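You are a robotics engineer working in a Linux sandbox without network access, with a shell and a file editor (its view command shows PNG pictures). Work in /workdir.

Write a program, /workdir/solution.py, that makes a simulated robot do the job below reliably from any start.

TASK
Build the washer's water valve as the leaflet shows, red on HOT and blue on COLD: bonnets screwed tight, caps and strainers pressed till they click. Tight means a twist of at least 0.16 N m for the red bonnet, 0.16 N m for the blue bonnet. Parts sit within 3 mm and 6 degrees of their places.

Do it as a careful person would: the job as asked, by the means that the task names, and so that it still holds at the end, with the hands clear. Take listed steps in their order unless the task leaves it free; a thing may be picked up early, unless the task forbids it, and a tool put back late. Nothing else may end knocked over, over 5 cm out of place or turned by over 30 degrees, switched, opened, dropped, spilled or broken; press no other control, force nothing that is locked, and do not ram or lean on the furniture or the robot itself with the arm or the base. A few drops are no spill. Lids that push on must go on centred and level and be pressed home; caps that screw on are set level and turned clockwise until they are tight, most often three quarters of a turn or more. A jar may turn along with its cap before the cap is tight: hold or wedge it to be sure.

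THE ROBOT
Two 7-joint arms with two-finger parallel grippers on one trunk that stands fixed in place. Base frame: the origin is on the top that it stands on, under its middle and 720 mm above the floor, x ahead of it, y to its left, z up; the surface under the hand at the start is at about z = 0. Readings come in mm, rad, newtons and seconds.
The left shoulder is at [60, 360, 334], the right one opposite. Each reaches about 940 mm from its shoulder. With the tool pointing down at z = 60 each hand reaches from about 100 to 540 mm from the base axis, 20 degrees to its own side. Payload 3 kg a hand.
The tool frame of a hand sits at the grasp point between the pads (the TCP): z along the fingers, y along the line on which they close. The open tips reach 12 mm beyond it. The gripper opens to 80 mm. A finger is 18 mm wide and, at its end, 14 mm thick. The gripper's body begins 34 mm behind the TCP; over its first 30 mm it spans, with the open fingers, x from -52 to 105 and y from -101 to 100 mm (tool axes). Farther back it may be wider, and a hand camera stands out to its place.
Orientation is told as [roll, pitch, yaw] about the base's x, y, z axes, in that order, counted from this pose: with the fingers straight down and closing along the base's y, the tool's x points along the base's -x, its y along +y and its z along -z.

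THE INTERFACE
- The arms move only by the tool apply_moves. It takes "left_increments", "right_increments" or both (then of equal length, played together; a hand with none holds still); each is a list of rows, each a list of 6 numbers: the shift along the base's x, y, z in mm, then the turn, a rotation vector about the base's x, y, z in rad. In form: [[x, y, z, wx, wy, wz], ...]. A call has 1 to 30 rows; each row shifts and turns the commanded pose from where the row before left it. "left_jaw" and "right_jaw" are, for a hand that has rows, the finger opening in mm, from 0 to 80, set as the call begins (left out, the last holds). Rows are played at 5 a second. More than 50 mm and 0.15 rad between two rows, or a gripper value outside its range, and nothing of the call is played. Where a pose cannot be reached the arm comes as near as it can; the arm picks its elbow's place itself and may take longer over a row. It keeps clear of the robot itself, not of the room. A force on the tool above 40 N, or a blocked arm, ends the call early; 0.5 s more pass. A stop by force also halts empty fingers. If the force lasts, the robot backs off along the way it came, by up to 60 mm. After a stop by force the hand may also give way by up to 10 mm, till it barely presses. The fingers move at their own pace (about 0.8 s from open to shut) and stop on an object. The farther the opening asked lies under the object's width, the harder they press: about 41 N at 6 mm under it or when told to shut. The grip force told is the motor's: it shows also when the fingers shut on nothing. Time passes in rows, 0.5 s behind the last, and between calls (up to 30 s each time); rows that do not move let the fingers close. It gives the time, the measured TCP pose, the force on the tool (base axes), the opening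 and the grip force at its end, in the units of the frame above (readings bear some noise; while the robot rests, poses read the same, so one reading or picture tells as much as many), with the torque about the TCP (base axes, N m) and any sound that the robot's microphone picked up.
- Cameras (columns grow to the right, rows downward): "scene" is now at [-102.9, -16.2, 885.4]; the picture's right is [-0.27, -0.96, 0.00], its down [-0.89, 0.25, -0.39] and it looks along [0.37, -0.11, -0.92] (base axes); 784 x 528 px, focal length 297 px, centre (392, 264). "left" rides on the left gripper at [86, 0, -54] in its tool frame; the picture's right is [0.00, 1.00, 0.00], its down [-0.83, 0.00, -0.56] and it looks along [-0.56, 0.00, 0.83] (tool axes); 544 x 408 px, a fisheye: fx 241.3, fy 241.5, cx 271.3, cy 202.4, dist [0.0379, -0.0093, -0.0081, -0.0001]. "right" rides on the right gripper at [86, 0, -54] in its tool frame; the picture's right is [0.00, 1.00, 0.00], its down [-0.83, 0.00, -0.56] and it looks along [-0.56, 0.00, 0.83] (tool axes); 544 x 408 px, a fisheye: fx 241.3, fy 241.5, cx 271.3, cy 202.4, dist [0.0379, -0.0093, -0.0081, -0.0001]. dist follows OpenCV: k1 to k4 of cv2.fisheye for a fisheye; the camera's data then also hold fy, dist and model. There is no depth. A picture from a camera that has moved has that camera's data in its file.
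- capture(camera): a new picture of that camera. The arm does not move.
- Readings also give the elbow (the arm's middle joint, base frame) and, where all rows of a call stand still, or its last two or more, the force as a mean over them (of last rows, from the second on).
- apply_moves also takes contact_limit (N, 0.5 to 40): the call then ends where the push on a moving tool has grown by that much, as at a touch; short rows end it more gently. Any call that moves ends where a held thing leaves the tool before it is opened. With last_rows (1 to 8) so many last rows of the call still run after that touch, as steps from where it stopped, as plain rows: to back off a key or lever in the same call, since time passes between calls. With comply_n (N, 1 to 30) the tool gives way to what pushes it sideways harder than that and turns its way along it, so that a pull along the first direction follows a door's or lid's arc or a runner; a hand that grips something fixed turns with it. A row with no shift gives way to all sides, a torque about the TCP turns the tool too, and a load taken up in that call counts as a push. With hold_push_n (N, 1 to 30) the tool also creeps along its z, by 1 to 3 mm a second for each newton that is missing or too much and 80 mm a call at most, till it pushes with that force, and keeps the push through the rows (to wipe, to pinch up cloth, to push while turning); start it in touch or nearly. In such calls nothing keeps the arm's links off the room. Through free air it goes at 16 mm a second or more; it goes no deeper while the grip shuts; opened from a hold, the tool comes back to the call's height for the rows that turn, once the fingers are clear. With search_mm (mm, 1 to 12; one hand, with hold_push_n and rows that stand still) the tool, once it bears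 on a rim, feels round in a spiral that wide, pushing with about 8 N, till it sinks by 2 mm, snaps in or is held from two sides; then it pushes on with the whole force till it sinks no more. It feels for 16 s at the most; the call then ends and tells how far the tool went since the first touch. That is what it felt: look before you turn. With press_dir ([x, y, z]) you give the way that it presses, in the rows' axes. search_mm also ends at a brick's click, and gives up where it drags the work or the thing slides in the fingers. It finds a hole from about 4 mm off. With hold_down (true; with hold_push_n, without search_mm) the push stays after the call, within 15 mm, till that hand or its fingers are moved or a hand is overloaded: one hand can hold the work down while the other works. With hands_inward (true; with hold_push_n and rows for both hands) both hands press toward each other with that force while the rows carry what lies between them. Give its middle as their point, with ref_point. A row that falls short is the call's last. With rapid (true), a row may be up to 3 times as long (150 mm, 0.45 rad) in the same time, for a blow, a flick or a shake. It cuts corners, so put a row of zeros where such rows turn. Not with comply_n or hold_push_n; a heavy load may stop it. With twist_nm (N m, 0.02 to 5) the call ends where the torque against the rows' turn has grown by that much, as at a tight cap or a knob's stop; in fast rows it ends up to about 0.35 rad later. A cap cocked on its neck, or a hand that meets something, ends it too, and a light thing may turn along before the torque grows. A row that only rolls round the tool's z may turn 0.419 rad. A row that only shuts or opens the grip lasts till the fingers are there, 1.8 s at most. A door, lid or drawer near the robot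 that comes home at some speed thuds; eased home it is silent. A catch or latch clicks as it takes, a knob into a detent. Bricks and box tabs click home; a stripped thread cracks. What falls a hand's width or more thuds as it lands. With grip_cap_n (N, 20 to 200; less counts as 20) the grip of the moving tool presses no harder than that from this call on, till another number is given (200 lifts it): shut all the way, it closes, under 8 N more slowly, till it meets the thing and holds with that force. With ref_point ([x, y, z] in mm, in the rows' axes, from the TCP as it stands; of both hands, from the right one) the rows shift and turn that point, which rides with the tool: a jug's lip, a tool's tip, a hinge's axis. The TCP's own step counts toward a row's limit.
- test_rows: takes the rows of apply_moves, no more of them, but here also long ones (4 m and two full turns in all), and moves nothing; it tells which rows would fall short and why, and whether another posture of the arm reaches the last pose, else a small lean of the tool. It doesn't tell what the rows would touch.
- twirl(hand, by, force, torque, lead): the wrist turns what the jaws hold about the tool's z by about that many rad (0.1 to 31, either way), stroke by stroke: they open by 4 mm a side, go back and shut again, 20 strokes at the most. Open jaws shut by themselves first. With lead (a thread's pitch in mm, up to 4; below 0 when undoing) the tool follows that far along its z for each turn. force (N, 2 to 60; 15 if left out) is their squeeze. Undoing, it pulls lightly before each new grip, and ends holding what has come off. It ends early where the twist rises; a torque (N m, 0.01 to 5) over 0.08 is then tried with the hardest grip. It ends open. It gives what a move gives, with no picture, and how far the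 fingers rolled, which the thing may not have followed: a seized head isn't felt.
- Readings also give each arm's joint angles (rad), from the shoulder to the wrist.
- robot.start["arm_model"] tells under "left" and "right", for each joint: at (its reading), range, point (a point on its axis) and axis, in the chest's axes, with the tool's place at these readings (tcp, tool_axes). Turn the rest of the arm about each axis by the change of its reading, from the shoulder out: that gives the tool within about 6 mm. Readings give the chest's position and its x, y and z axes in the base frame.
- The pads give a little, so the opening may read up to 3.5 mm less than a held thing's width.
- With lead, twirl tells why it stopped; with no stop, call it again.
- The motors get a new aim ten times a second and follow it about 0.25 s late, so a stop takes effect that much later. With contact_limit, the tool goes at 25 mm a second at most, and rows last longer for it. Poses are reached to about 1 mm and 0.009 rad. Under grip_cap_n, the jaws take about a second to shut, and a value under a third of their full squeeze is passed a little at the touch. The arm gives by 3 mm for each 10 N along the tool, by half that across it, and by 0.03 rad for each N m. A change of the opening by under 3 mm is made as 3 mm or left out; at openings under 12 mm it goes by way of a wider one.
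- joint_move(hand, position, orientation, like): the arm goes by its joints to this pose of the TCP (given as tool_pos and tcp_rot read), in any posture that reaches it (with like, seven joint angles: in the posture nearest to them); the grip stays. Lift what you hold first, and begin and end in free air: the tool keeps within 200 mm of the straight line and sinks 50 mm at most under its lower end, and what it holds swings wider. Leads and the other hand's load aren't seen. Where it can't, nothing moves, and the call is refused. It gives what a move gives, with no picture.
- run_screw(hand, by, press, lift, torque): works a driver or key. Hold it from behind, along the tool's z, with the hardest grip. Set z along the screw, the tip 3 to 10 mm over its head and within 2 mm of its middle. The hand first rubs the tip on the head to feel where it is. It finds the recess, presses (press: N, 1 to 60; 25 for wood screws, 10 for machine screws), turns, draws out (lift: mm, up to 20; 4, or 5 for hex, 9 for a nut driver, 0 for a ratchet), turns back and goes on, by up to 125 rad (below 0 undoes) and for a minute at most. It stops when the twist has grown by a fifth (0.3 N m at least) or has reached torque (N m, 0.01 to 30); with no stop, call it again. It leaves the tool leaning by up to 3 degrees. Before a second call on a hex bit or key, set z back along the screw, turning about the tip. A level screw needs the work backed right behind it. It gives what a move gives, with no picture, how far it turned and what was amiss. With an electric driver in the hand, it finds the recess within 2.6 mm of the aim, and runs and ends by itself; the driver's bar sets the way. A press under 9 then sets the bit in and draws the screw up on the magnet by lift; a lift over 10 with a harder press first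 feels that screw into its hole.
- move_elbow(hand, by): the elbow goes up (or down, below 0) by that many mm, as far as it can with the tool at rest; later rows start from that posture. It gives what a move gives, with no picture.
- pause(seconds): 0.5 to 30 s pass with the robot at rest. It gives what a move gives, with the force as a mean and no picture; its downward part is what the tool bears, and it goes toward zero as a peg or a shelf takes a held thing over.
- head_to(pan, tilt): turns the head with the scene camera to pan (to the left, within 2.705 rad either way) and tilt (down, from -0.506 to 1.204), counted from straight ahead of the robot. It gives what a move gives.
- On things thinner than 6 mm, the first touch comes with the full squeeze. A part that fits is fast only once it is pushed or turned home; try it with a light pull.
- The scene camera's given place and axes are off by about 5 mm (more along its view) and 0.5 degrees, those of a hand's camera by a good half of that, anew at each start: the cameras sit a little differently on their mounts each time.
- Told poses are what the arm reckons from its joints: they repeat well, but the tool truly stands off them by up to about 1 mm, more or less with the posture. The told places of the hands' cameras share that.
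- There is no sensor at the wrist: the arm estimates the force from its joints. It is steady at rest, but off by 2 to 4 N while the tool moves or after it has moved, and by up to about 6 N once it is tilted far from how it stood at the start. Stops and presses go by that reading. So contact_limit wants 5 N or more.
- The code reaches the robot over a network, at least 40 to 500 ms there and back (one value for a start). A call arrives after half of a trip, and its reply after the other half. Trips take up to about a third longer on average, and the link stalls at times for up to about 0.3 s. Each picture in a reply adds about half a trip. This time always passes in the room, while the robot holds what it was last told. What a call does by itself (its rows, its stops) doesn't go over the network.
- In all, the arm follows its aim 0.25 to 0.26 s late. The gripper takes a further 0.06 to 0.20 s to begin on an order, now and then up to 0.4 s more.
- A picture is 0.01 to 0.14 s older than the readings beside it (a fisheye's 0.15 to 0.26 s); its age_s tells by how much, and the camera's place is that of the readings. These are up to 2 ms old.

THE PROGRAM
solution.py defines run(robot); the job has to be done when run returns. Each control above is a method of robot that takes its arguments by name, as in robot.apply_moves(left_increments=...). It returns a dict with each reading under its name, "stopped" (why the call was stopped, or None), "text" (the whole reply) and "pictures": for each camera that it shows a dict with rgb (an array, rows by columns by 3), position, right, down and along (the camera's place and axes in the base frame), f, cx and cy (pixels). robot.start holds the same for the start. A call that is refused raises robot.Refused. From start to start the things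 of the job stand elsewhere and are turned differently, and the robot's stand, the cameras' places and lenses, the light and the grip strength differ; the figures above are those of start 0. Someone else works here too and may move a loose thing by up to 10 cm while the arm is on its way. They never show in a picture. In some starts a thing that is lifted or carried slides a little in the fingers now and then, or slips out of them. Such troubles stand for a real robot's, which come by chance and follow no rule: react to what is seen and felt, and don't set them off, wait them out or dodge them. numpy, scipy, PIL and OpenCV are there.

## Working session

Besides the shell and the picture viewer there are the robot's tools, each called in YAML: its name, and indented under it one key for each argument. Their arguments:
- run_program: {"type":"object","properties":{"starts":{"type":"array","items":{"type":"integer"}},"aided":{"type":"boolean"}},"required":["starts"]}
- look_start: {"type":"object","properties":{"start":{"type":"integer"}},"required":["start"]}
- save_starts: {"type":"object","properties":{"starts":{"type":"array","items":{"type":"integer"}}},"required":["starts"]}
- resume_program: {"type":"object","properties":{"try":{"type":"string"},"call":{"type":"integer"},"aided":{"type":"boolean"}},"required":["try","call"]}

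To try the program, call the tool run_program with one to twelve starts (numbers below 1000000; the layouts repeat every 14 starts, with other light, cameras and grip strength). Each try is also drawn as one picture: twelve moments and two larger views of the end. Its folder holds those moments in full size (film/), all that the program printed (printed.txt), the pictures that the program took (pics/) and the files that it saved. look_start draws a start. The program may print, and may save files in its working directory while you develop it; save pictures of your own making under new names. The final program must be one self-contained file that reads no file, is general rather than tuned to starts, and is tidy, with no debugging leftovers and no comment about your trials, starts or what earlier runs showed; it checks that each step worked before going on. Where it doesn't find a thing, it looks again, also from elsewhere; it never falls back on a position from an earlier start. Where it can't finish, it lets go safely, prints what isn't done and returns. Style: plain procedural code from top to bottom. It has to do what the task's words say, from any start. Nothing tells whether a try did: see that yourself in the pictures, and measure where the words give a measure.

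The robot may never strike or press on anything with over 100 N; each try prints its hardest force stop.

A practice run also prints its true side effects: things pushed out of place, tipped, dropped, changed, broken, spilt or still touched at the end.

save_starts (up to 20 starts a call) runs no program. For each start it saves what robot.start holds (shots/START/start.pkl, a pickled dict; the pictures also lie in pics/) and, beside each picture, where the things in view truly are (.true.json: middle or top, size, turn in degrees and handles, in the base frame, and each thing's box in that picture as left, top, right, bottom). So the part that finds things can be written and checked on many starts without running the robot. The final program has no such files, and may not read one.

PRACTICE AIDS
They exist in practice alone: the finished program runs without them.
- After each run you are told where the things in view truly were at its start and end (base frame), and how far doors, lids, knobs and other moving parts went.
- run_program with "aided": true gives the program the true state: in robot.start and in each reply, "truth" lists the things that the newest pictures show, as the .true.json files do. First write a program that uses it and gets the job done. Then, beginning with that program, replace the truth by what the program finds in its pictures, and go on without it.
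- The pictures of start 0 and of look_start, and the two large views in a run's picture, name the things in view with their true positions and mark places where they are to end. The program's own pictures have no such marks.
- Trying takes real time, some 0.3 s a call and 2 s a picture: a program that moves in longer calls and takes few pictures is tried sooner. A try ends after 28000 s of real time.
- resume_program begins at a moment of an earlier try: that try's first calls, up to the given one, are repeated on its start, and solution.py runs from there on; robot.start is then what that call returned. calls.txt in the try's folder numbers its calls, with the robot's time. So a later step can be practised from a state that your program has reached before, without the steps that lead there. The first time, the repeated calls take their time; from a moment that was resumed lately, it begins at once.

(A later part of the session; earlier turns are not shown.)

```bash
cd /workdir && cat src/40_plan.py src/45_move.py src/50_camera.py
```

```text
# ---------------------------------------------------------------- clearance

BEVELS = unit(np.array([(i, j, k) for i in (-1, 0, 1) for j in (-1, 0, 1) for k in (0, 1) if i or j or k]
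                       + [(0, -265, 151), (0, 265, 41), (305, -265, 151), (-305, -265, 151)], float))
LOW_THINGS = 62.0  # no loose part stands higher


def ball_gap(balls, others):
    """For each row of balls: the gap to the nearest of the other balls."""
    gaps = (cdist(balls[..., :3].reshape(-1, 3), others[:, :3]) - others[:, 3]).min(1)
    return (gaps.reshape(balls.shape[:2]) - balls[..., 3]).min(1)


def room_gap(balls):
    """For each row of balls: the gap to the wall, to the shelf on it and to the leaflet."""
    p = balls[..., :3]
    wall = S["wall"][3] - p @ S["wall"][:3]
    shelf = np.maximum(wall - 270, 0.87 * (600 + 0.55 * wall - p[..., 2]))
    local = apply(np.linalg.inv(S["leaflet"]["pose"]), p)
    leaflet = (local @ BEVELS.T - (LEAFLET @ BEVELS.T).max(0)).max(-1)
    return (np.minimum(np.minimum(wall, shelf), leaflet) - balls[..., 3]).min(1)


def shape_gap(balls, shape):
    """For each row of balls: the gap to a shape that stands on the table."""
    gaps = np.full(balls.shape[:2], 40.0)
    low = balls[..., 2] - balls[..., 3] < 160
    p, gap = balls[low][:, :3], gaps[low] + balls[low][:, 3]
    for T, half, is_round, _ in shape:
        near = np.abs(p - T[:3, 3]).max(1) < half.max() * 1.5 + 100
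        if near.any():
            d = np.abs((p[near] - T[:3, 3]) @ T[:3, :3])
            if is_round:
                d = np.stack([np.hypot(d[:, 0], d[:, 1]), 0 * d[:, 0], d[:, 2]], 1)
            gap[near] = np.minimum(gap[near], np.linalg.norm(np.maximum(d - half, 0), axis=1))
    gaps[low] = gap - balls[low][:, 3]
    return gaps.min(1)


def surroundings(hand, without=()):
    """What an arm has to keep clear of, on the table and of the robot, once the other arm rests."""
    things = [t for t in S["fixed"] + S["loose"] if not any(t is w for w in without)]
    idle = S["rest"][other(hand)] if S["working"] == other(hand) else S["joints"][other(hand)]
    other_arm = robot_balls(other(hand), idle, 80)[0]
    other_arm[6:, 3] += 16  # joint_move wants a wide berth between the arms
    return {"shape": shapes_of(things), "robot": np.concatenate([POST_BALLS, other_arm]),
            "foot": robot_balls(hand, S["joints"][hand], 80)[0, :6]}


def hand_spare(around, balls):
    """For each row of a hand's balls: the room that it has to spare."""
    return np.min([shape_gap(balls, around["shape"]) - 2, (balls[..., 2] - balls[..., 3]).min(1) - 1,
                   room_gap(balls) - 14, ball_gap(balls, around["robot"]) - 10,
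                   ball_gap(balls, around["foot"]) - 10], 0)


def arm_spare(hand, around, frames):
    """For each posture: the room that the moving links have to spare."""
    balls = arm_balls(hand, frames)[:, 9:]
    return np.min([shape_gap(balls, around["shape"]) - 10, (balls[..., 2] - balls[..., 3]).min(1) - 25,
                   room_gap(balls) - 25, ball_gap(balls, around["robot"]) - 12,
                   ball_gap(balls[:, -9:], around["foot"]) - 10], 0)


def load_balls(hand):
    """Balls round what the hand holds, in the tool's frame."""
    pieces = shape_of(S["held"]) if S["held"] and S["working"] == hand else []
    return np.array([np.r_[T[:3, 3] + end * T[:3, 2] * max(half[2] - half[0], 0), half[0]]
                     for T, half, _, _ in pieces for end in (-1, 1)]).reshape(-1, 4)


def travel_spare(hand, around, joints):
    """The same for postures on the way, where hand and load stay high and point down."""
    frames = link_poses(hand, joints)
    balls = carried(frames[:, 8], np.concatenate([hand_balls(S["jaw"][hand]), load_balls(hand)]))
    return np.min([arm_spare(hand, around, frames), hand_spare(around, balls) - 12,
                   (balls[..., 2] - balls[..., 3]).min(1) - LOW_THINGS - 8,
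                   -100 * (frames[:, 8, 2, 2] + 0.35), 300 * (joint_room(joints) - 0.08)], 0)


# ---------------------------------------------------------------- ways through the joints' space

JOINT_WEIGHT = np.array([1.0, 1.0, 0.8, 0.8, 0.5, 0.5, 0.25])
RANDOM = np.random.default_rng(1)


def joint_distance(a, b):
    return np.linalg.norm((a - b) * JOINT_WEIGHT, axis=-1)


def find_way(hand, goal):
    """Postures to pass from here to the goal: two trees grow till they meet, then corners are cut."""
    around, start = surroundings(hand), S["joints"][hand]
    ends = np.array([start, goal])
    lack = np.minimum(travel_spare(hand, around, ends), 0) - 1.5

    def free_part(a, b):
        line = np.linspace(a, b, int(joint_distance(a, b) / 0.035) + 2)
        allowed = (lack + 25 * joint_distance(line[:, None], ends)).min(1)
        blocked = np.flatnonzero(travel_spare(hand, around, line) < np.minimum(allowed, 0))
        return 1.0 if len(blocked) == 0 else max(blocked[0] - 2, 0) / len(line)

    def grow(tree, target):
        branch = min(tree, key=lambda b: joint_distance(b[-1], target))
        part = free_part(branch[-1], target)
        if part > 0:
            tree.append(branch + [branch[-1] + part * (target - branch[-1])])
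        return part

    trees = [[[start]], [[goal]]]
    met = grow(trees[0], goal) == 1
    for k in range(1500):
        if met:
            break
        target = start + RANDOM.random() * (goal - start) + RANDOM.normal(size=7) * min(0.15 + 0.01 * k, 1.0)
        if grow(trees[k % 2], target) > 0:
            met = grow(trees[1 - k % 2], trees[k % 2][-1][-1]) == 1
    if not met:
        raise Trouble(f"no free way for the {hand} arm")
    way = trees[0][-1] + trees[1][-1][-2::-1]
    for _ in range(30 if len(way) > 2 else 0):
        i, j = np.sort(RANDOM.integers(len(way) - 1, size=2))
        a, b = (way[k] + RANDOM.random() * (way[k + 1] - way[k]) for k in (i, j))
        if i < j and free_part(a, b) == 1:
            way = way[:i + 1] + [a, b] + way[j + 1:]
    short = [0]
    while short[-1] < len(way) - 1:
        i = short[-1]
        short.append(next(j for j in range(len(way) - 1, i, -1) if j == i + 1 or free_part(way[i], way[j]) == 1))
    return [way[k] for k in short]


def best_posture(hand, around, tools, near):
    """(cost, posture) at the first tool pose from which straight rows pass all the others, or None."""
    q = postures(hand, tools[0])
    q = q[joint_room(q) > 0.13]
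    if len(q) == 0:
        return None
    spare = arm_spare(hand, around, link_poses(hand, q))
    cost = (joint_distance(q, near) + 0.5 * np.abs(q[:, 2]) + 0.3 * np.abs(q[:, 4])
            + 4 * np.maximum(0.4 - joint_room(q), 0) + 0.05 * np.maximum(25 - spare, 0))
    order = [k for k in np.argsort(cost) if spare[k] > 0]
    order = np.array(order[:: len(order) // 14 + 1], int)
    now = q[order]
    for before, tool in zip(tools, tools[1:]):
        if len(order) == 0:
            break
        steps = int(np.linalg.norm(tool[:3, 3] - before[:3, 3]) / 35 + np.linalg.norm(turn_between(before, tool)) / 0.15)
        way = follow(hand, now, tool, steps + 2)
        frames = link_poses(hand, way.reshape(-1, 7))
        spare = arm_spare(hand, around, frames).reshape(way.shape[:2]).min(1)
        miss = np.linalg.norm(link_poses(hand, way[:, -1])[:, 8, :3, 3] - tool[:3, 3], axis=1)
        room = joint_room(way).min(1)
        cost[order] += 4 * np.maximum(0.3 - room, 0) + 0.05 * np.maximum(15 - spare, 0)
        good = (room > 0.1) & (spare > 0) & (miss < 1) & (np.abs(np.diff(way, axis=1)).max((1, 2)) < 0.35)
        order, now = order[good], way[good, -1]
    if len(order) == 0:
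        return None
    best = order[np.argmin(cost[order])]
    return cost[best], q[best]


# ---------------------------------------------------------------- moving

DOWN = pose(turn=(0, np.pi, 0))


def note(reply):
    """Keeps the readings of a reply."""
    for hand in HANDS:
        T = pose(reply[hand + "_tool_pos"])
        T[:3, :3] = Rotation.from_euler("xyz", reply[hand + "_tcp_rot"]).as_matrix() @ DOWN[:3, :3]
        S["tool"][hand] = T
        S["joints"][hand] = np.array(reply[hand + "_joint angles"])
        S["jaw"][hand] = reply[hand + "_grip_width"]
    S["clicked"] = S["clicked"] or any(sound in str(reply.get("heard")) for sound in ("snap", "click"))
    return reply


def play(hand, rows, jaw=None, **options):
    """Plays rows, and keeps the pose that they command, which the arm only comes near."""
    rows = np.asarray(rows, float)
    options[hand + "_increments"] = rows.tolist()
    if jaw is not None:
        options[hand + "_jaw"] = float(jaw)
    aim = nudged(aim_of(hand), rows.sum(0))
    reply = note(S["robot"].apply_moves(**options))
    S["aim"][hand] = S["tool"][hand] if reply["stopped"] or "hold_push_n" in options else aim
    return reply


def aim_of(hand):
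    aim = S["aim"].get(hand, S["tool"][hand])
    near = miss(hand, aim) < 1.6 and np.linalg.norm(turn_between(aim, S["tool"][hand])) < 0.02
    return aim if near else S["tool"][hand]


def slide(hand, goal, step=25.0, **options):
    """Moves the tool straight to a pose."""
    now = aim_of(hand)
    shift, turn = goal[:3, 3] - now[:3, 3], turn_between(now, goal)
    count = min(int(max(np.linalg.norm(shift) / step, np.linalg.norm(turn) / 0.12)) + 1, 30)
    return play(hand, np.tile(np.r_[shift, turn] / count, (count, 1)), **options)


def miss(hand, goal):
    return np.linalg.norm(S["tool"][hand][:3, 3] - goal[:3, 3])


def set_jaw(hand, width, **options):
    return play(hand, np.zeros((3, 6)), width, **options)


def joint_step(hand, joints):
    """Goes to a posture by the joints; tells whether the robot took the move."""
    T = link_poses(hand, joints)[0, 8]
    angles = Rotation.from_matrix(T[:3, :3] @ DOWN[:3, :3]).as_euler("xyz")
    try:
        note(S["robot"].joint_move(hand=hand, position=T[:3, 3].tolist(), orientation=angles.tolist(),
                                   like=joints.tolist()))
    except S["robot"].Refused:
        return False
    S["aim"][hand] = T
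    return True


def is_tame(hand, a, b):
    """Whether joint_move takes the straight way between two postures."""
    p = link_poses(hand, np.linspace(a, b, 9))[:, 8, :3, 3]
    return (np.linalg.norm(p - np.linspace(p[0], p[-1], 9), axis=1).max() < 110
            and p[:, 2].min() > min(p[0, 2], p[-1, 2]) - 25 and joint_distance(a, b) < 1.5)


def travel(hand, goal):
    """Takes the arm to a posture through free air; a refused step is cut short, and at last made by rows."""
    way = find_way(hand, goal)[1:]
    for _ in range(60):
        here, T = S["joints"][hand], link_poses(hand, way[0])[0, 8]
        if not (is_tame(hand, here, way[0]) and joint_step(hand, way[0])):
            if joint_distance(here, way[0]) > 0.2:
                way.insert(0, (here + way[0]) / 2)
                continue
            slide(hand, T)
        check_hold(hand)
        if miss(hand, T) > 12:
            break
        if len(way) == 1:
            S["ceiling"] = T[2, 3]
            return
        way = way[1:] if joint_distance(S["joints"][hand], way[0]) < 0.15 else find_way(hand, goal)[1:]
    raise Trouble(f"the {hand} arm does not take its planned way")


def rise(hand):
    """Lifts the hand straight back to the height that it came down from."""
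    lack = S["ceiling"] - S["tool"][hand][2, 3]
    if lack > 3:
        slide(hand, shifted(aim_of(hand), lack * UP), step=15)


def check_hold(hand):
    if S["held"] and S["jaw"][hand] < 3:
        raise Trouble(f"the {S['held']['kind']} slipped out of the fingers")


def resting_posture(hand):
    """A folded posture, swung away from the work as far as the room allows."""
    x, y = S["middle"][:2] - (60, 360 * SIDE[hand])
    best = []
    for lift, bend in ((-1.2, 2.8), (-0.9, 2.8), (-0.9, 2.6), (-0.6, 2.7), (-0.3, 2.6)):
        pans = -SIDE[hand] * np.arctan2(y, x) - np.arange(0, 2.4, 0.1)
        q = np.array([(pan, lift, 0, bend, 0, np.pi - bend - lift, -0.8) for pan in pans])
        balls = robot_balls(hand, q, 80)[:, 9:]
        away = np.linalg.norm(balls[..., :2] - S["middle"][:2], axis=2).min(1)
        spare = np.minimum(room_gap(balls) - 35, 100 * joint_room(q) - 20)
        passable = np.cumsum(room_gap(balls[:, 15:]) < 20) == 0
        best += list(zip(away + 10 * pans + 50 * np.minimum(spare, 0) + 1000 * passable, q))
    return max(best, key=lambda b: b[0])[1]


# ---------------------------------------------------------------- cameras

def camera_pose(picture):
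    T = np.eye(4)
    axes = np.stack([picture["right"], picture["down"], picture["along"]], 1)
    T[:3, :3] = Rotation.from_matrix(axes).as_matrix()
    T[:3, 3] = picture["position"]
    return T


def lens_factor(view, angle):
    return np.polyval(np.r_[view["dist"][::-1], 1], angle ** 2)


def project(view, points):
    x, y, z = np.moveaxis((np.asarray(points, float) - view["pose"][:3, 3]) @ view["pose"][:3, :3], -1, 0)
    if view["dist"] is None:
        scale = 1 / np.maximum(z, 1.0)
    else:
        r = np.hypot(x, y) + 1e-9
        angle = np.arctan2(r, z)
        scale = angle * lens_factor(view, np.minimum(angle, 1.3)) / r
    return np.stack([x * scale, y * scale], -1) * view["focal"] + view["centre"]


def rays(view, pixels):
    flat = (np.asarray(pixels, float) - view["centre"]) / view["focal"]
    ahead = np.ones_like(flat[..., :1])
    if view["dist"] is not None:
        r = angle = np.linalg.norm(flat, axis=-1, keepdims=True) + 1e-9
        for _ in range(6):
            angle = r / lens_factor(view, np.minimum(angle, 1.3))
        flat, ahead = flat / r * np.sin(angle), np.cos(angle)
    return unit(np.concatenate([flat, ahead], -1)) @ view["pose"][:3, :3].T


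def on_level(view, pixels, z=0.0):
    """Where the pixels' rays meet the height z."""
    eye, d = view["pose"][:3, 3], rays(view, pixels)
    return eye + d * (z - eye[2]) / np.minimum(d[..., 2:], -1e-3)


def sample(image, pixels, how=cv2.INTER_LINEAR):
    """The image's values at an array of pixels; zero outside it."""
    at = np.asarray(pixels, np.float32)
    grid = at if at.ndim == 3 else at.reshape(1, -1, 2)
    return cv2.remap(image, grid, None, how).reshape(at.shape[:-1] + image.shape[2:])


def make_view(camera, picture):
    """A picture with its corrected camera pose and its colours counted from the table's."""
    rgb = cv2.GaussianBlur(picture["rgb"].astype(np.float32), (0, 0), 0.7)
    fisheye = picture.get("model") == "fisheye"
    view = {"camera": camera, "rgb": rgb, "told": camera_pose(picture),
            "dist": np.array(picture["dist"]) if fisheye else None,
            "focal": np.array([picture["f"], picture.get("fy", picture["f"])]),
            "centre": np.array([picture["cx"], picture["cy"]])}
    view["pose"] = view["told"] @ S["mount"].get(camera, np.eye(4))
    view["pixels"] = np.dstack(np.meshgrid(np.arange(rgb.shape[1]), np.arange(rgb.shape[0]))).astype(float)
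    view["rays"] = rays(view, view["pixels"][::2, ::2] + 0.5)
    view["blur"] = 3.0 if camera in S["mount"] else 9.0
    view["lit"] = np.linalg.norm(view["pixels"] - view["centre"], axis=2) < (262 if fisheye else 1e4)
    r, g, b = np.moveaxis(np.log(rgb + 10), 2, 0)
    light, warmth, green = np.log(picture["rgb"] + np.float32(10)).mean(2), r - b, g - (r + b) / 2
    usable = view["lit"] & (light > 3.8) & (warmth > -0.62)
    table = usable & (warmth < np.percentile(warmth[usable], 3) + 0.08)
    warmth, green = warmth - np.median(warmth[table]), green - np.median(green[table])
    view["table"] = usable & (np.abs(warmth) < 0.1)
    weight = view["table"].astype(np.float32)
    around = ((cv2.blur(light * weight, (41, 41)) + 0.01 * np.median(light[table]))
              / (cv2.blur(weight, (41, 41)) + 0.01))
    view["colour"] = np.dstack([light - around, warmth, green]).astype(np.float32)
    view["hidden"] = robot_mask(view)
    return view


def cast(shape, eye, directions):
    """For each ray: the distance to the shape and the number of the piece that it meets, or -1."""
    depth = np.full(directions.shape[:-1], np.inf)
    piece = np.full(directions.shape[:-1], -1)
    for k, (T, half, is_round, _) in enumerate(shape):
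        o, d = (eye - T[:3, 3]) @ T[:3, :3], directions @ T[:3, :3] + 1e-12
        middle, spread = -o / d, half / np.abs(d)
        near, far = middle - spread, middle + spread
        if is_round:
            a, b = d[..., 0] ** 2 + d[..., 1] ** 2, d[..., :2] @ o[:2]
            square = b * b - a * (o[:2] @ o[:2] - half[0] ** 2)
            root = np.sqrt(np.maximum(square, 0))
            near = np.maximum(near[..., 2], (-b - root) / a)
            far = np.minimum(far[..., 2], (-b + root) / a)
        else:
            near, far = near.max(-1), far.min(-1)
        hit = (near < far) & (near > 0) & (near < depth)
        depth[hit], piece[hit] = near[hit], k
    return depth, piece


def draw_balls(view, mask, balls, spare):
    """Marks the pixels that the balls cover."""
    seen = balls[:, :3] - view["pose"][:3, 3]
    distance = np.linalg.norm(seen, axis=1)
    for towards, far, radius in zip(unit(seen), distance, balls[:, 3] + spare):
        if far > 1.3 * radius and towards @ view["pose"][:3, 2] > -0.1:
            u = unit(np.cross(towards, (0.3, 0.5, 0.8)))
            ring = np.cos(RING)[:, None] * u + np.sin(RING)[:, None] * np.cross(towards, u)
            points = view["pose"][:3, 3] + towards * np.sqrt(far ** 2 - radius ** 2) + ring * radius
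            draw_hull(view, mask, points)


def draw_hull(view, mask, points):
    pixels = np.clip(project(view, points), -3000, 3000).round().astype(np.int32)
    cv2.fillConvexPoly(mask, cv2.convexHull(pixels), 1)


RING = np.arange(12) * np.pi / 6


def robot_mask(view):
    mask = np.zeros(view["rgb"].shape[:2], np.uint8)
    draw_balls(view, mask, POST_BALLS[:-1], 8)
    for hand in HANDS:
        draw_balls(view, mask, np.array([(x, 360 * SIDE[hand] + y, 8, 26) for x in (-75, -40, -5, 30, 65) for y in (-76, 76)]), 0)
        balls = robot_balls(hand, S["joints"][hand], S["jaw"][hand])[0]
        if hand == view["camera"]:
            draw_balls(view, mask, balls[:13], 4)
            draw_balls(view, mask, balls[len(ARM_BALLS):len(ARM_BALLS) + len(HAND_BALLS)], 1)
            for side in (-1, 1):
                for y0, y1, z0, z1 in ((0, 15, -12, 13), (8, 27, -36, -6)):
                    corners = [(x, side * (S["jaw"][hand] / 2 + y), z) for x in (-10, 10) for y in (y0, y1) for z in (z0, z1)]
                    draw_hull(view, mask, apply(S["tool"][hand], corners))
        else:
            draw_balls(view, mask, balls, 8)
    return (mask > 0) | ~view["lit"]
```

```bash
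cd /workdir && cat src/55_edges.py src/60_find.py
```

```text
# ---------------------------------------------------------------- fitting shapes to edges
# An edge point is a row: place, direction, and +1 or -1 where its outer or inner side is the lighter one.

def ring_edge(x, y, z, radius, sign=0, count=32):
    a = (np.arange(count) + 0.5) * 2 * np.pi / count
    c, s, zero = np.cos(a), np.sin(a), np.zeros(count)
    return np.stack([x + radius * c, y + radius * s, z + zero, -s, c, zero, sign + zero], 1)


def line_edge(a, b):
    a, b = np.array(a, float), np.array(b, float)
    count = int(np.sqrt(np.linalg.norm(b - a)) * 1.4) + 1
    along = (np.arange(count)[:, None] + 0.5) / count
    return np.concatenate([a + along * (b - a), np.tile(np.r_[unit(b - a), 0], (count, 1))], 1)


def moved_edges(T, edges):
    return np.concatenate([apply(T, edges[:, :3]), edges[:, 3:6] @ T[:3, :3].T, edges[:, 6:]], 1)


def valve_edges():
    edges = [line_edge((-85, y, 3), (85, y, 3)) for y in (-85, 35)]
    for x in SEAT_X.values():
        side = 85 * np.sign(x)
        edges += [ring_edge(x, 0, 44, 3.75, 1, 24), ring_edge(x, 0, 50, 13.75, 1), ring_edge(x, 0, 50, 16.7, -1),
                  ring_edge(x, INLET_Y, 41, 10.2, 1, 40), ring_edge(x, INLET_Y, 41, 13.7, -1),
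                  line_edge((side, -85, 3), (side, 35, 3))]
    return np.concatenate(edges)


def shape_edges(shape, eye):
    """The edges between colours that a shape shows to the eye, both in the shape's frame."""
    edges = []
    for T, (a, b, c), is_round, _ in shape:
        if is_round:
            x, y, _ = apply(np.linalg.inv(T), eye)
            own = [ring_edge(0, 0, z, a, 0, int(12 + 1.6 * a)) for z in (-c, c)]
            if np.hypot(x, y) > 1.2 * a:
                for t in np.arctan2(y, x) + np.arccos(a / np.hypot(x, y)) * np.array([-1, 1]):
                    own.append(line_edge((a * np.cos(t), a * np.sin(t), -c), (a * np.cos(t), a * np.sin(t), c)))
        else:
            corners = np.array([(i * a, j * b, k * c) for i in (-1, 1) for j in (-1, 1) for k in (-1, 1)])
            own = [line_edge(corners[i], corners[i + bit]) for i in range(8) for bit in (1, 2, 4)
                   if not i & bit and np.abs(corners[i] - corners[i + bit]).max() > 5]
        edges.append(moved_edges(T, np.concatenate(own)))
    edges = np.concatenate(edges)
    across = 0.7 * unit(np.cross(edges[:, :3] - eye, edges[:, 3:6]))
    colours = np.array([piece[3] for piece in shape] + ["none"])
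    one, two = (colours[cast(shape, eye, unit(edges[:, :3] + side * across - eye))[1]] for side in (-1, 1))
    return edges[one != two]


def in_sight(view, points, shape):
    eye = view["pose"][:3, 3]
    depth, _ = cast(shape, eye, unit(points - eye))
    free = sample((~view["hidden"]).astype(np.uint8), project(view, points), cv2.INTER_NEAREST) > 0
    return free & (depth > np.linalg.norm(points - eye, axis=1) - 0.6)


def find_edges(view, edges, reach):
    """Where the picture shows each edge point: pixel, normal and weight."""
    at = project(view, edges[:, :3])
    normal = unit(project(view, edges[:, :3] + 0.1 * edges[:, 3:6]) - at)[:, ::-1] * (-1, 1)
    steps = np.arange(-reach, reach + 0.01, 0.25)
    profile = sample(view["rgb"], at[:, None] + steps[:, None] * normal[:, None], cv2.INTER_CUBIC)
    slope = np.gradient(profile, axis=1)
    sign = edges[:, 6:]
    strength = np.where(sign == 0, np.linalg.norm(slope, axis=2) / 1.7, sign * slope.mean(2))
    best = (strength * (1 - 0.4 * (steps / reach) ** 2)).argmax(1).clip(1, len(steps) - 2)
    before, peak, after = (strength[np.arange(len(best)), best + k] for k in (-1, 0, 1))
    offset = steps[best] + (0.125 * (before - after) / np.minimum(before - 2 * peak + after, -1e-6)).clip(-0.5, 0.5)
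    clear = (peak > 1.0) & (np.abs(offset) < reach - 0.3)
    return at + offset[:, None] * normal, normal, np.where(clear, np.minimum(peak / 4, 1), 0)


def fit_edges(sights, spread, reaches):
    """The values that lay edges onto the pictures, and the share of the edges that is found there.

    A sight is (edges in their own frame, the shape that may hide them, a function from the values to
    the view and the edges' pose); spread tells how far from zero each value is expected to lie."""
    values, spread = np.zeros(len(spread)), np.array(spread, float)
    for reach in reaches:
        matches = []
        for edges, hiding, placing in sights:
            view, T = placing(values)
            seen = edges[in_sight(view, apply(T, edges[:, :3]), hiding(T))]
            if len(seen):
                matches.append((placing, seen[:, :3], find_edges(view, moved_edges(T, seen), reach)))
        if not matches:
            return values, 0.0

        def offsets(v):
            return np.concatenate([((project(view, apply(T, points)) - at) * normal).sum(1)
                                   for placing, points, (at, normal, _) in matches for view, T in [placing(v)]])

        weight = np.concatenate([found[2] for _, _, found in matches])
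        for _ in range(3):
            off = offsets(values)
            J = np.stack([(offsets(values + 0.01 * step) - off) * 100 for step in np.diag(spread)], 1)
            trust = weight / (1 + (off / (0.22 * reach)) ** 2) / (0.35 * reach) ** 2
            gain = (J.T * trust) @ J + np.eye(len(spread))
            values = values - spread * np.linalg.solve(gain, (J.T * trust) @ off + values / spread)
    return values, np.mean((weight > 0) & (np.abs(offsets(values)) < 0.9))


def held_shape():
    return placed(S["tool"][S["working"]], shape_of(S["held"])) if S["held"] else []


def valve_sight(placing):
    rest = shapes_of(S["fixed"][1:] + S["loose"]) + held_shape()
    return valve_edges(), lambda T: placed(T, SHAPES["valve"]) + rest, placing


def calibrate(views, valve):
    """Fits the camera's place on the hand and the valve's pose to pictures from several sides."""
    def placing(view):
        return lambda v: (dict(view, pose=view["told"] @ pose(v[:3], v[3:6])),
                          nudged(valve, np.r_[v[6:8], 0, 0, 0, v[8]]))

    values, share = fit_edges([valve_sight(placing(view)) for view in views],
                              [3, 3, 4, 0.006, 0.006, 0.006, 4, 4, 0.03], (9, 7, 5, 4, 3, 2, 2))
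    return pose(values[:3], values[3:6]), placing(views[0])(values)[1], share


def fit_valve(view, valve):
    values, share = fit_edges([valve_sight(lambda v: (view, nudged(valve, v)))],
                              [1, 1, 0.4, 0.003, 0.003, 0.005], (3, 2, 2))
    return nudged(valve, values), share


def fit_thing(view, thing, spread, reaches, frame, others=()):
    """Refines a thing's pose; the spread is told along the axes of frame, and about its origin."""
    shape = SHAPES[thing["kind"]]
    edges = shape_edges(shape, apply(np.linalg.inv(thing["pose"]), view["pose"][:3, 3]))
    own, hiding = np.linalg.inv(frame) @ thing["pose"], shapes_of(others)

    def placing(v):
        return view, frame @ pose(v[:3], v[3:]) @ own

    values, share = fit_edges([(edges, lambda T: placed(T, shape) + hiding, placing)], spread, reaches)
    return placing(values)[1], share


# ---------------------------------------------------------------- finding things

COLOURS = {  # light, warmth and green as counted from the table's, and how much each of them varies
    "table": ((-0.15, 0.02, 0), (0.45, 0.1, 0.06)), "black": ((-1.15, 0.28, 0), (0.75, 0.24, 0.09)),
    "cream": ((0.3, 0.43, 0.02), (0.45, 0.14, 0.06)), "white": ((0.35, 0.31, 0), (0.45, 0.14, 0.06)),
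    "steel": ((0, 0.28, 0), (0.6, 0.16, 0.08)), "gauze": ((-0.4, 0.1, 0), (0.45, 0.16, 0.06)),
    "plate": ((0.1, 0.28, 0), (0.5, 0.1, 0.06)), "paper": ((0, 0.38, 0), (1.0, 0.25, 0.12)),
    "bore": ((-0.5, 0.52, 0.03), (0.7, 0.16, 0.06)), "wood": ((0, 0.92, 0.08), (0.7, 0.26, 0.09)),
    "yellow": ((-0.35, 1.1, 0.31), (0.7, 0.55, 0.18)), "red": ((-0.5, 1.25, -0.45), (1.25, 0.7, 0.28)),
    "blue": ((-0.6, -0.75, -0.09), (1.4, 0.5, 0.15))}
RESTS = {  # the tilts at which a thing can rest on the table
    "diaphragm": (0, 2.15), "bonnet": (0, 1.87), "plunger": (0, np.pi / 2), "coil": (0, np.pi / 2),
    "cap": (0, np.pi / 2), "strainer": (0, 1.27, 2.09), "holder": (0,), "valve": (0,), "leaflet": (0,)}
PARTS = ("diaphragm", "red bonnet", "blue bonnet", "plunger", "coil", "red cap", "blue cap", "strainer", "holder")


def likeness(colour, name):
    mean, spread = np.array(COLOURS[name], np.float32)
    return np.exp(-0.5 * ((((colour - mean) / spread) ** 2).sum(-1)) ** 2 / 2)


def find_table(view):
    """Keeps the table's pose and half size, and the wall along its far side."""
    warmth = view["colour"][..., 1]
    blue = ((warmth > -0.12) & (warmth < 0.15) & (view["colour"][..., 0] > -0.8) & ~view["hidden"]).astype(np.uint8)
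    _, labels, stats, _ = cv2.connectedComponentsWithStats(cv2.morphologyEx(blue, cv2.MORPH_OPEN, np.ones((7, 7))))
    large = 1 + np.flatnonzero(stats[1:, 4] > 0.08 * stats[1:, 4].max())
    points = on_level(view, view["pixels"][np.isin(labels, large)])[:, :2]
    middle, size, angle = cv2.minAreaRect(points.astype(np.float32))
    yaw = np.radians(angle) + np.pi / 2 * (size[0] < size[1])
    yaw += np.pi * (np.dot(middle, (-np.sin(yaw), np.cos(yaw))) < 0)
    S["table"], S["table_half"] = pose((*middle, 0), yaw * UP), np.array([max(size), min(size)]) / 2
    S["wall"] = np.r_[S["table"][:3, 1], S["table"][:3, 1] @ S["table"][:3, 3] + S["table_half"][1] + 10]


def on_table(points, inset):
    return (np.abs(apply(np.linalg.inv(S["table"]), points)[..., :2]) < S["table_half"] - inset).all(-1)


def table_grid(step, inset):
    x, y = (np.linspace(-half, half, int(2 * half / step) + 1) for half in S["table_half"] - inset)
    return apply(S["table"], np.dstack(np.meshgrid(x, y, [0.0])).reshape(-1, 3))


def covered(view, shape, spare):
    """The pixels that a shape covers, if it is grown by spare."""
    depth, _ = cast(grown(shape, spare), view["pose"][:3, 3], view["rays"])
    return cv2.resize((depth < np.inf).astype(np.uint8), view["hidden"].shape[::-1]) > 0


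def clear_pixels(view, shape):
    """The pixels that look steeply at the table, past the robot and the given shape."""
    ground = on_level(view, view["pixels"])
    steep = unit(view["pose"][:3, 3] - ground)[..., 2] > 0.33
    return steep & on_table(ground, 14) & ~view["hidden"] & ~covered(view, shape, view["blur"])


def make_patch(view, clear, middle, half, cell):
    """A square of the picture around a point, turned to face the camera; its cells are measured at that point."""
    eye = view["pose"][:3, 3]
    across = unit(np.cross(view["pose"][:3, 1], middle - eye))
    steps = cell * np.arange(-int(half / cell), int(half / cell) + 1)
    points = middle + np.dstack(np.meshgrid(steps, steps)) @ np.array([across, np.cross(unit(middle - eye), across)])
    pixels = project(view, points)
    colour, seen = sample(view["colour"], pixels), sample(clear.astype(np.float32), pixels)
    return {"middle": middle, "points": points, "cell": cell, "eye": eye, "colour": colour, "seen": seen,
            "table": likeness(colour, "table"), "gains": {}}


def gain_of(patch, names):
    """For each cell of a patch: how much better one of the named colours explains it than the table does."""
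    if names not in patch["gains"]:
        like = np.max([likeness(patch["colour"], name) for name in names.split(" or ")], 0)
        patch["gains"][names] = patch["seen"] * (1.1 * like - patch["table"] - 0.1)
    return patch["gains"][names]


def slid(thing, eye, point):
    """The thing moved along the table till its heart lies on the line from the eye through a point."""
    heart = heart_of(thing)
    goal = eye + (point - eye) * (heart[2] - eye[2]) / min(point[2] - eye[2], -1)
    return {"kind": thing["kind"], "pose": shifted(thing["pose"], (goal - heart) * (1, 1, 0))}


def match(patch, thing, reach, hiding=()):
    """Shifts a thing by up to reach from the patch's middle, to where it explains the picture best."""
    eye, n = patch["eye"], int(reach / patch["cell"])
    inner = np.s_[n:len(patch["seen"]) - n]
    shape = shape_of(slid(thing, eye, patch["middle"]))
    _, piece = cast(shape + shapes_of(hiding), eye, unit(patch["points"][inner, inner] - eye))
    piece[piece >= len(shape)] = -1
    names = np.array([p[3] for p in shape] + ["none"])[piece]
    gain = sum(cv2.matchTemplate(gain_of(patch, name), (names == name).astype(np.float32), cv2.TM_CCORR)
               for name in {p[3] for p in shape})
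    i, j = np.unravel_index(gain.argmax(), gain.shape)
    seen, table = (patch[key][i:i + len(piece), j:j + len(piece)] for key in ("seen", "table"))
    inside = piece >= 0
    rim = ~inside & (cv2.dilate(inside.astype(np.uint8), np.ones((3, 3)), iterations=int(9 / patch["cell"]) + 1) > 0)
    thing = slid(thing, eye, patch["points"][i + len(piece) // 2, j + len(piece) // 2])
    away = eye - heart_of(thing)
    return dict(thing, gain=gain[i, j] * (patch["cell"] / np.linalg.norm(patch["middle"] - eye)) ** 2,  # a solid angle
                fit=gain[i, j] / (seen[inside].sum() + 1),  # from -1 on bare table to 1 where all colours agree
                seen=seen[inside].sum() / (inside.sum() + 1),
                free=(seen * table)[rim].sum() / (rim.sum() + 1),  # the share of its outline that borders on table
                error=0.01 * (away @ away) / away[2] + 40 * (1 - seen[rim].sum() / max(rim.sum(), 1)))


def polished(view, clear, thing, size):
    """A thing turned and shifted in ever smaller steps to explain the picture best."""
    for turn in (0.26, 0.26, 0.13, 0.06) if has_heading(thing) else (0, 0):
        patch = make_patch(view, clear, heart_of(thing), 1.6 * size, size / 28)
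        thing = max((match(patch, dict(thing, pose=pose(turn=by * UP) @ thing["pose"]), 0.2 * size)
                     for by in {0, -turn, turn}), key=lambda thing: thing["gain"])
    return thing


def best_thing(view, clear, seed, kinds, size):
    """The thing of about this size that explains the picture near a seed best."""
    patch = make_patch(view, clear, seed, 2 * size, size / 24)
    tried = []
    for kind in kinds:
        shown = max(np.maximum(gain_of(patch, piece[3]), 0).sum() for piece in SHAPES[kind][:2]) * patch["cell"] ** 2
        for tilt in RESTS[family(kind)] if shown > 30 or kind == "strainer" else ():
            things = [{"kind": kind, "pose": rest_pose(kind, seed, k * np.pi / 6, tilt)} for k in range(12)]
            found = [match(patch, thing, 0.6 * size) for thing in things[:12 if has_heading(things[0]) else 1]]
            tried.append(max(found, key=lambda thing: thing["gain"]))
    refined = [polished(view, clear, thing, size) for thing in sorted(tried, key=lambda thing: -thing["gain"])[:4]]
    return max(refined, key=lambda thing: thing["gain"] * (1 if is_upright(thing) else 0.9), default=None)


def match_at(view, clear, thing, reach, hiding=()):
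    """How well a thing explains the picture within reach of where it is thought to be."""
    return match(make_patch(view, clear, heart_of(thing), 60 + reach, 1.3), thing, reach, hiding)


def plungers_in(view, clear, holder):
    """The plungers that stand in the holder's holes; only a hand's camera can tell."""
    if view["camera"] not in HANDS:
        return []
    holder["pose"], _ = fit_thing(view, holder, [3, 3, 0.1, 1e-3, 1e-3, 0.06], (5, 3, 2), holder["pose"])
    plungers = [{"kind": "plunger", "pose": holder["pose"] @ pose(hole)} for hole in HOLDER_HOLES]
    found = [dict(match_at(view, clear, plunger, 4, [holder]), **plunger) for plunger in plungers]
    return [plunger for plunger in found if plunger["fit"] > 0.15 and plunger["seen"] > 0.5]


def is_plain(thing):
    """Whether a match can be believed; pale parts look like bits of the robot, so they have to stand free."""
    least_free = {"plunger": 0.7, "strainer": 0.5, "diaphragm": 0.4}.get(thing["kind"], 0.15)
    return thing["fit"] > 0.3 and thing["seen"] > 0.35 and thing["free"] > least_free


def find_things(view, clear, kinds, size, middle, reach):
    """The things of these kinds within reach of a place, the plainest first."""
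    clear, things = clear.copy(), []
    steps = np.arange(-reach, reach, size / 10)
    grid = np.dstack(np.meshgrid(middle[0] + steps, middle[1] + steps, [size / 3]))
    pixels = project(view, grid)
    left = sample(clear * (1 - likeness(view["colour"], "table")), pixels)
    for _ in range(30):
        heat = cv2.GaussianBlur(left, (0, 0), 1.6)
        if heat.max() < 0.25:
            break
        seed = grid.reshape(-1, 3)[heat.argmax()]
        thing = best_thing(view, clear, seed, kinds, size)
        if thing and is_plain(thing):
            group = [thing] + (plungers_in(view, clear, thing) if thing["kind"] == "holder" else [])
            things += group
            clear &= ~covered(view, shapes_of(group), view["blur"] / 2)
            left = left * sample(clear.astype(np.float32), pixels)
            if left.flat[heat.argmax()] < 0.1:
                continue
        left = left * (np.linalg.norm(grid - seed, axis=2) > 0.4 * size)
    return things
```

```bash
cd /workdir && cat src/65_world.py src/70_choose.py
```

```text
# ---------------------------------------------------------------- keeping track of the things

def look(camera):
    note(S["robot"].pause(seconds=0.5))
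    return make_view(camera, S["robot"].capture(camera=camera)["pictures"][camera])


def apart(a, b):
    return np.linalg.norm((middle_of(a) - middle_of(b))[:2])


def is_gone(view, clear, thing):
    """Whether the picture shows bare table where a thing was."""
    best = match_at(view, clear, thing, min(thing["error"], 12))
    return best["seen"] > 0.9 and best["fit"] < -0.5


def is_same(old, new):
    """Whether a new sighting stands for an older one; a holder also stands for the plungers that were in it."""
    if new["kind"] == "holder" and old["kind"] == "plunger":
        return is_upright(old) and apart(old, new) < 45
    if "holder" in (old["kind"], new["kind"]):
        return old["kind"] == new["kind"] and apart(old, new) < 70
    return apart(old, new) < 16 + min(old["error"] + new["error"], 16)


def loose_pixels(view):
    """The pixels that may show loose things."""
    return clear_pixels(view, shapes_of(S["fixed"]) + grown(shape_of(S["leaflet"]), 7) + held_shape())


def update_things(view, middle, reach):
    """Brings the list of loose things in line with a picture, within reach of a place; gives what it shows."""
    clear = loose_pixels(view)
    kinds = [kind for kind in PARTS if sum(t["kind"] == kind for t in S["fixed"]) < (1 if " " in kind else 2)]
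    seen = find_things(view, clear, kinds, 42, middle, reach)
    things = [old for old in S["loose"] if not is_gone(view, clear, old)]
    for new in seen:
        rivals = [old for old in things if is_same(old, new)]
        if all(new["error"] < old["error"] + 2 for old in rivals if (old["kind"], new["kind"]) != ("plunger", "holder")):
            things = [old for old in things if not any(old is rival for rival in rivals)] + [new]
    S["loose"] = things
    return seen


def look_around(hand, reach=170):
    """A picture from the hand, and the things that it shows near the fingers."""
    view = look(hand)
    return view, update_things(view, S["tool"][hand][:3, 3] + 40 * S["tool"][hand][:3, 2], reach)


def park():
    if S["working"]:
        travel(S["working"], S["rest"][S["working"]])
    S["working"] = None


def work_with(hand):
    if S["working"] != hand:
        park()
    S["working"] = hand


def go_above(hand, tools):
    """Takes the open hand to the handiest of some poses; tells whether it reaches one."""
    found = best_approaches(hand, surroundings(hand), tools, 80, 1, near_posture(hand), 1)
    if found:
        work_with(hand)
        travel(hand, found[0][2])
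    return bool(found)


def find_stage(view):
    """Finds the table, the leaflet and the valve in a scene picture; tells whether all are there."""
    find_table(view)
    known = []
    for kind, size in (("leaflet", 330), ("valve", 120)):
        found = find_things(view, clear_pixels(view, shapes_of(known)), [kind], size, S["table"][:3, 3], 750)
        found = [thing for thing in found if thing["fit"] > 0.5]
        if not found:
            return False
        known.append(max(found, key=lambda thing: thing["gain"]))
    leaflet, valve = known
    leaflet["pose"], _ = fit_thing(view, leaflet, [8, 8, 0.1, 1e-3, 1e-3, 0.04], (4, 3, 2), leaflet["pose"])
    S.update(leaflet=leaflet, fixed=[valve], middle=valve["pose"][:3, 3])
    return True


def calibrate_hand(hand):
    """Looks at the valve from several sides to learn the camera's true place; gives the pictures and the valve."""
    valve, views = S["fixed"][0]["pose"], []
    for turn in (0, 0.8):
        for yaw in turn + np.arange(4) * np.pi / 2:
            tools = [valve @ pose((0, -25, 0)) @ tool_pose((0, 0, 125), yaw, lean) @ pose((-25, 0, 0))
                     for lean in (0, 0.25, -0.25, 0.4)]
            if go_above(hand, tools):
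                views.append(look(hand))
        if len(views) < 2:
            continue
        seen = [best_thing(view, clear_pixels(view, shape_of(S["leaflet"])), valve[:3, 3], ["valve"], 90) for view in views]
        offsets = [np.r_[t["pose"][:3, 3] - valve[:3, 3], turn_between(valve, t["pose"])] for t in seen if t]
        mount, fitted, share = calibrate(views, nudged(valve, np.median(offsets or [np.zeros(6)], 0)))
        if share > 0.6:
            S["mount"][hand] = mount
            return [dict(view, pose=view["told"] @ mount) for view in views], fitted
    raise Trouble(f"the {hand} camera does not make out the valve")


def survey():
    """Finds all things, parks the arms and calibrates the cameras on the valve."""
    first = make_view("scene", S["robot"].start["pictures"]["scene"])
    for pan in (0, 0.4, -0.4, None):
        if find_stage(first):
            break
        if pan is None:
            raise Trouble("the valve or the leaflet is not to be seen")
        note(S["robot"].head_to(pan=pan, tilt=1.15))
        first = look("scene")
    S["builder"] = "left" if S["middle"][1] < 0 else "right"
    S["rest"] = {hand: resting_posture(hand) for hand in HANDS}
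    for hand in HANDS:
        slide(hand, shifted(S["tool"][hand], max(355 - S["tool"][hand][2, 3], 0) * UP), jaw=80)
    for hand in (other(S["builder"]), S["builder"]):
        travel(hand, S["rest"][hand])
    second = look("scene")
    find_stage(second)
    views, _ = calibrate_hand(other(S["builder"]))
    more, valve = calibrate_hand(S["builder"])
    shift = valve[:3, 3] - S["middle"]
    S["mount"]["scene"] = np.linalg.inv(second["told"]) @ shifted(second["told"], shift)
    S["fixed"][0]["pose"], S["middle"] = valve, valve[:3, 3]
    S["leaflet"]["pose"], S["table"] = shifted(S["leaflet"]["pose"], shift), shifted(S["table"], shift)
    for view in (first, second):
        update_things(dict(view, pose=shifted(view["pose"], shift)), S["table"][:3, 3], 750)
    for view in views + more:
        update_things(view, S["middle"], 330)


def known(kind):
    """The loose things of a kind, the surest and nearest first."""
    things = [thing for thing in S["loose"] if thing["kind"] == kind]
    return sorted(things, key=lambda t: np.linalg.norm(middle_of(t) - S["middle"]) + 10 * t["error"] - 500 * t["fit"])


def look_at(spot):
    for hand in sorted(HANDS, key=lambda hand: hand != S["working"]):
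        if go_above(hand, [tool_pose((spot[0], spot[1], 150), yaw) for yaw in SPINS[::2]]):
            look_around(hand, 260)
            return


def search(kind):
    """Looks for a part: at likely places, then with the scene camera, then from above all over the table."""
    likely = [thing for thing in S["loose"] if (thing["kind"] == "holder" and kind == "plunger")
              or (thing["kind"] in ("strainer", "diaphragm") and thing["error"] > 8 and thing["fit"] < 0.7)]
    for thing in likely:
        if not known(kind):
            look_at(middle_of(thing))
    if not known(kind):
        park()
        update_things(look("scene"), S["table"][:3, 3], 750)
    for spot in sorted(table_grid(190, 110), key=lambda spot: np.linalg.norm(spot - S["middle"])):
        if not known(kind):
            look_at(spot)
    if not known(kind):
        raise Trouble(f"no {kind} is to be found")


# ---------------------------------------------------------------- choosing grips and places

GRIPS = {  # how high a part is held when it stands and when it lies, its width there, and the jaws' opening
    "diaphragm": (20.5, 14, 8, 30), "bonnet": (42, 43, 15, 36), "plunger": (53, 44, 10, 30),
    "coil": (32, 22, 36, 54), "cap": (22, 17, 26, 46), "strainer": (28.5, 23, 10, 32)}
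SPINS = np.radians(np.arange(0, 360, 15))
LEANS = (0, 0.25, -0.25, 0.45, -0.45, 0.65, 0.8)
LIFT = 76.0


def tip_depth(lean):
    """How far the fingers' lowest corner lies under the tool's point."""
    return 12 * np.cos(lean) + 9 * abs(np.sin(lean))


def grips_on(thing, leans):
    """The tool poses in which the fingers hold a part across its axis."""
    T, (standing, lying, _, _) = thing["pose"], GRIPS[family(thing["kind"])]
    if is_upright(thing):
        yaws = SPINS[np.abs(np.sin(SPINS)) > 0.8] if thing["kind"] == "coil" else SPINS
        return [T @ tool_pose((0, 0, standing - 12 + tip_depth(lean)), yaw, lean) for lean in leans for yaw in yaws]
    x, y, z = apply(T, (0, 0, lying))
    return [tool_pose((x, y, max(z, tip_depth(lean) + 2.5)), heading(T) + yaw, lean)
            for lean in leans for yaw in (0, np.pi)]


def pinches_on(thing):
    """The tool poses in which the fingers pinch the top of a lying bonnet's ring."""
    return [thing["pose"] @ pose((0, 0, 9), lean * UP) @ pose((-22, 0, 0), (0, np.pi / 2, 0)) @ pose(turn=yaw * UP)
            for lean in (0, 0.35, -0.35, 0.6, -0.6) for yaw in (np.pi / 2, -np.pi / 2)]


def best_approaches(hand, around, tools, jaw, rise, near, enough=3):
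    """(cost, tool pose, posture above it) for some of the poses that the hand can come straight down to."""
    balls = carried(np.array(tools), hand_balls(jaw))
    spare = hand_spare(around, balls)
    for z in np.linspace(0, rise, 4)[1:]:
        if (spare > 0).any():
            spare[spare > 0] = np.minimum(spare[spare > 0], hand_spare(around, balls[spare > 0] + (0, 0, z, 0)))
    here = link_poses(hand, near)[0, 8]
    turns = np.array([np.linalg.norm(turn_between(here, tool)) for tool in tools])
    leans = np.arccos(np.minimum([-tool[2, 2] for tool in tools], 1))
    guess = 0.1 * turns + 2 * (leans - leans.min()) + 0.08 * np.maximum(8 - spare, 0)
    found = []
    for k in np.argsort(guess):
        if spare[k] > 0 and len(found) < enough:
            best = best_posture(hand, around, [shifted(tools[k], rise * UP), tools[k]], near)
            if best:
                found.append((guess[k] + best[0], tools[k], best[1]))
    return sorted(found, key=lambda f: f[0])


def near_posture(hand):
    return S["joints"][hand] if S["working"] == hand else S["rest"][hand]


def picks(hand, thing, tools, ignore, enough=3):
    around = surroundings(hand, ignore)
    return best_approaches(hand, around, tools, GRIPS[family(thing["kind"])][3], LIFT, near_posture(hand), enough)


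def righted(thing, tool):
    """How nearly upright a grip can set a lying part down: the tilt that is left."""
    lean, tilt = np.arcsin(tool[2, 0]), tilt_of(thing)
    facing = np.cos(heading(tool) - heading(thing["pose"])) > 0
    return max(tilt - (lean + 0.8 if facing else 1.1 - lean), 0.0)


def useful_picks(hand, thing, ignore, enough=3):
    """Picks that bring a part on: by the builder for fitting, or by either hand for standing it up."""
    if is_upright(thing):
        return picks(hand, thing, grips_on(thing, [0]), ignore, enough) if hand == S["builder"] else []
    tools = [tool for tool in grips_on(thing, (0.8, 0.7, -0.5, -0.4)) if righted(thing, tool) < 0.38]
    return picks(hand, thing, tools, ignore, enough)


def free_spots(thing):
    """Places on the table with room for a part, the best first."""
    spots = table_grid(32, 65)
    spots = spots[np.linalg.norm(spots - S["middle"], axis=1) < 420]
    balls = np.c_[spots + 15 * UP, np.full(len(spots), 30)][:, None]
    around = surroundings(S["builder"], [thing])
    gap = np.min([shape_gap(balls, around["shape"]), room_gap(balls) - 25, ball_gap(balls, around["robot"]) - 40], 0)
    cost = np.linalg.norm(spots - S["middle"], axis=1) + 0.3 * np.linalg.norm(spots - thing["pose"][:3, 3], axis=1) - 5 * gap
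    return [spots[k] for k in np.argsort(cost) if gap[k] > 10]


def best_put(hand, thing, in_hand, tilt, near):
    """(tool pose, posture above it, the part's pose afterwards) to set a part down for its next step, or None."""
    kind, around = thing["kind"], surroundings(hand, [thing])
    settled = 0.0 if tilt < 0.4 else tilt
    best, least = None, np.inf
    for rank, spot in enumerate(free_spots(thing)[:100]):
        if least < 1.2 + 0.04 * rank:
            break
        if not settled and kind != "coil":
            if not useful_picks(S["builder"], {"kind": kind, "pose": rest_pose(kind, spot, 0, 0)}, [thing], 1):
                continue
        tools = [rest_pose(kind, spot, yaw, tilt) @ np.linalg.inv(in_hand) for yaw in SPINS]
        for cost, tool, posture in best_approaches(hand, around, tools, GRIPS[family(kind)][3], LIFT, near, 8 if settled else 4):
            after = {"kind": kind, "pose": rest_pose(kind, spot, heading(tool @ in_hand), settled)}
            if cost + 0.02 * rank < least and any(useful_picks(h, after, [thing], 1) for h in {hand, S["builder"]}):
                best, least = (tool, posture, after["pose"]), cost + 0.02 * rank
    return best


def next_step(thing):
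    """(hand, tool pose, posture above it, tilt at which to set the part down or None to fit it), or None."""
    hands = sorted(HANDS, key=lambda h: h != S["builder"])
    for hand in hands:
        for _, tool, posture in useful_picks(hand, thing, [thing]):
            if is_upright(thing):
                return hand, tool, posture, None
            tilt = righted(thing, tool)
            if best_put(hand, thing, np.linalg.inv(tool) @ thing["pose"], tilt, posture):
                return hand, tool, posture, tilt
    choices = [grips_on(thing, leans) for leans in (LEANS[:3], LEANS[3:])]
    if family(thing["kind"]) == "bonnet" and not is_upright(thing):
        choices.append(pinches_on(thing))
    for tools in choices:
        for hand in hands:
            for _, tool, posture in picks(hand, thing, tools, [thing]):
                if best_put(hand, thing, np.linalg.inv(tool) @ thing["pose"], tilt_of(thing), posture):
                    return hand, tool, posture, tilt_of(thing)
    return None
```

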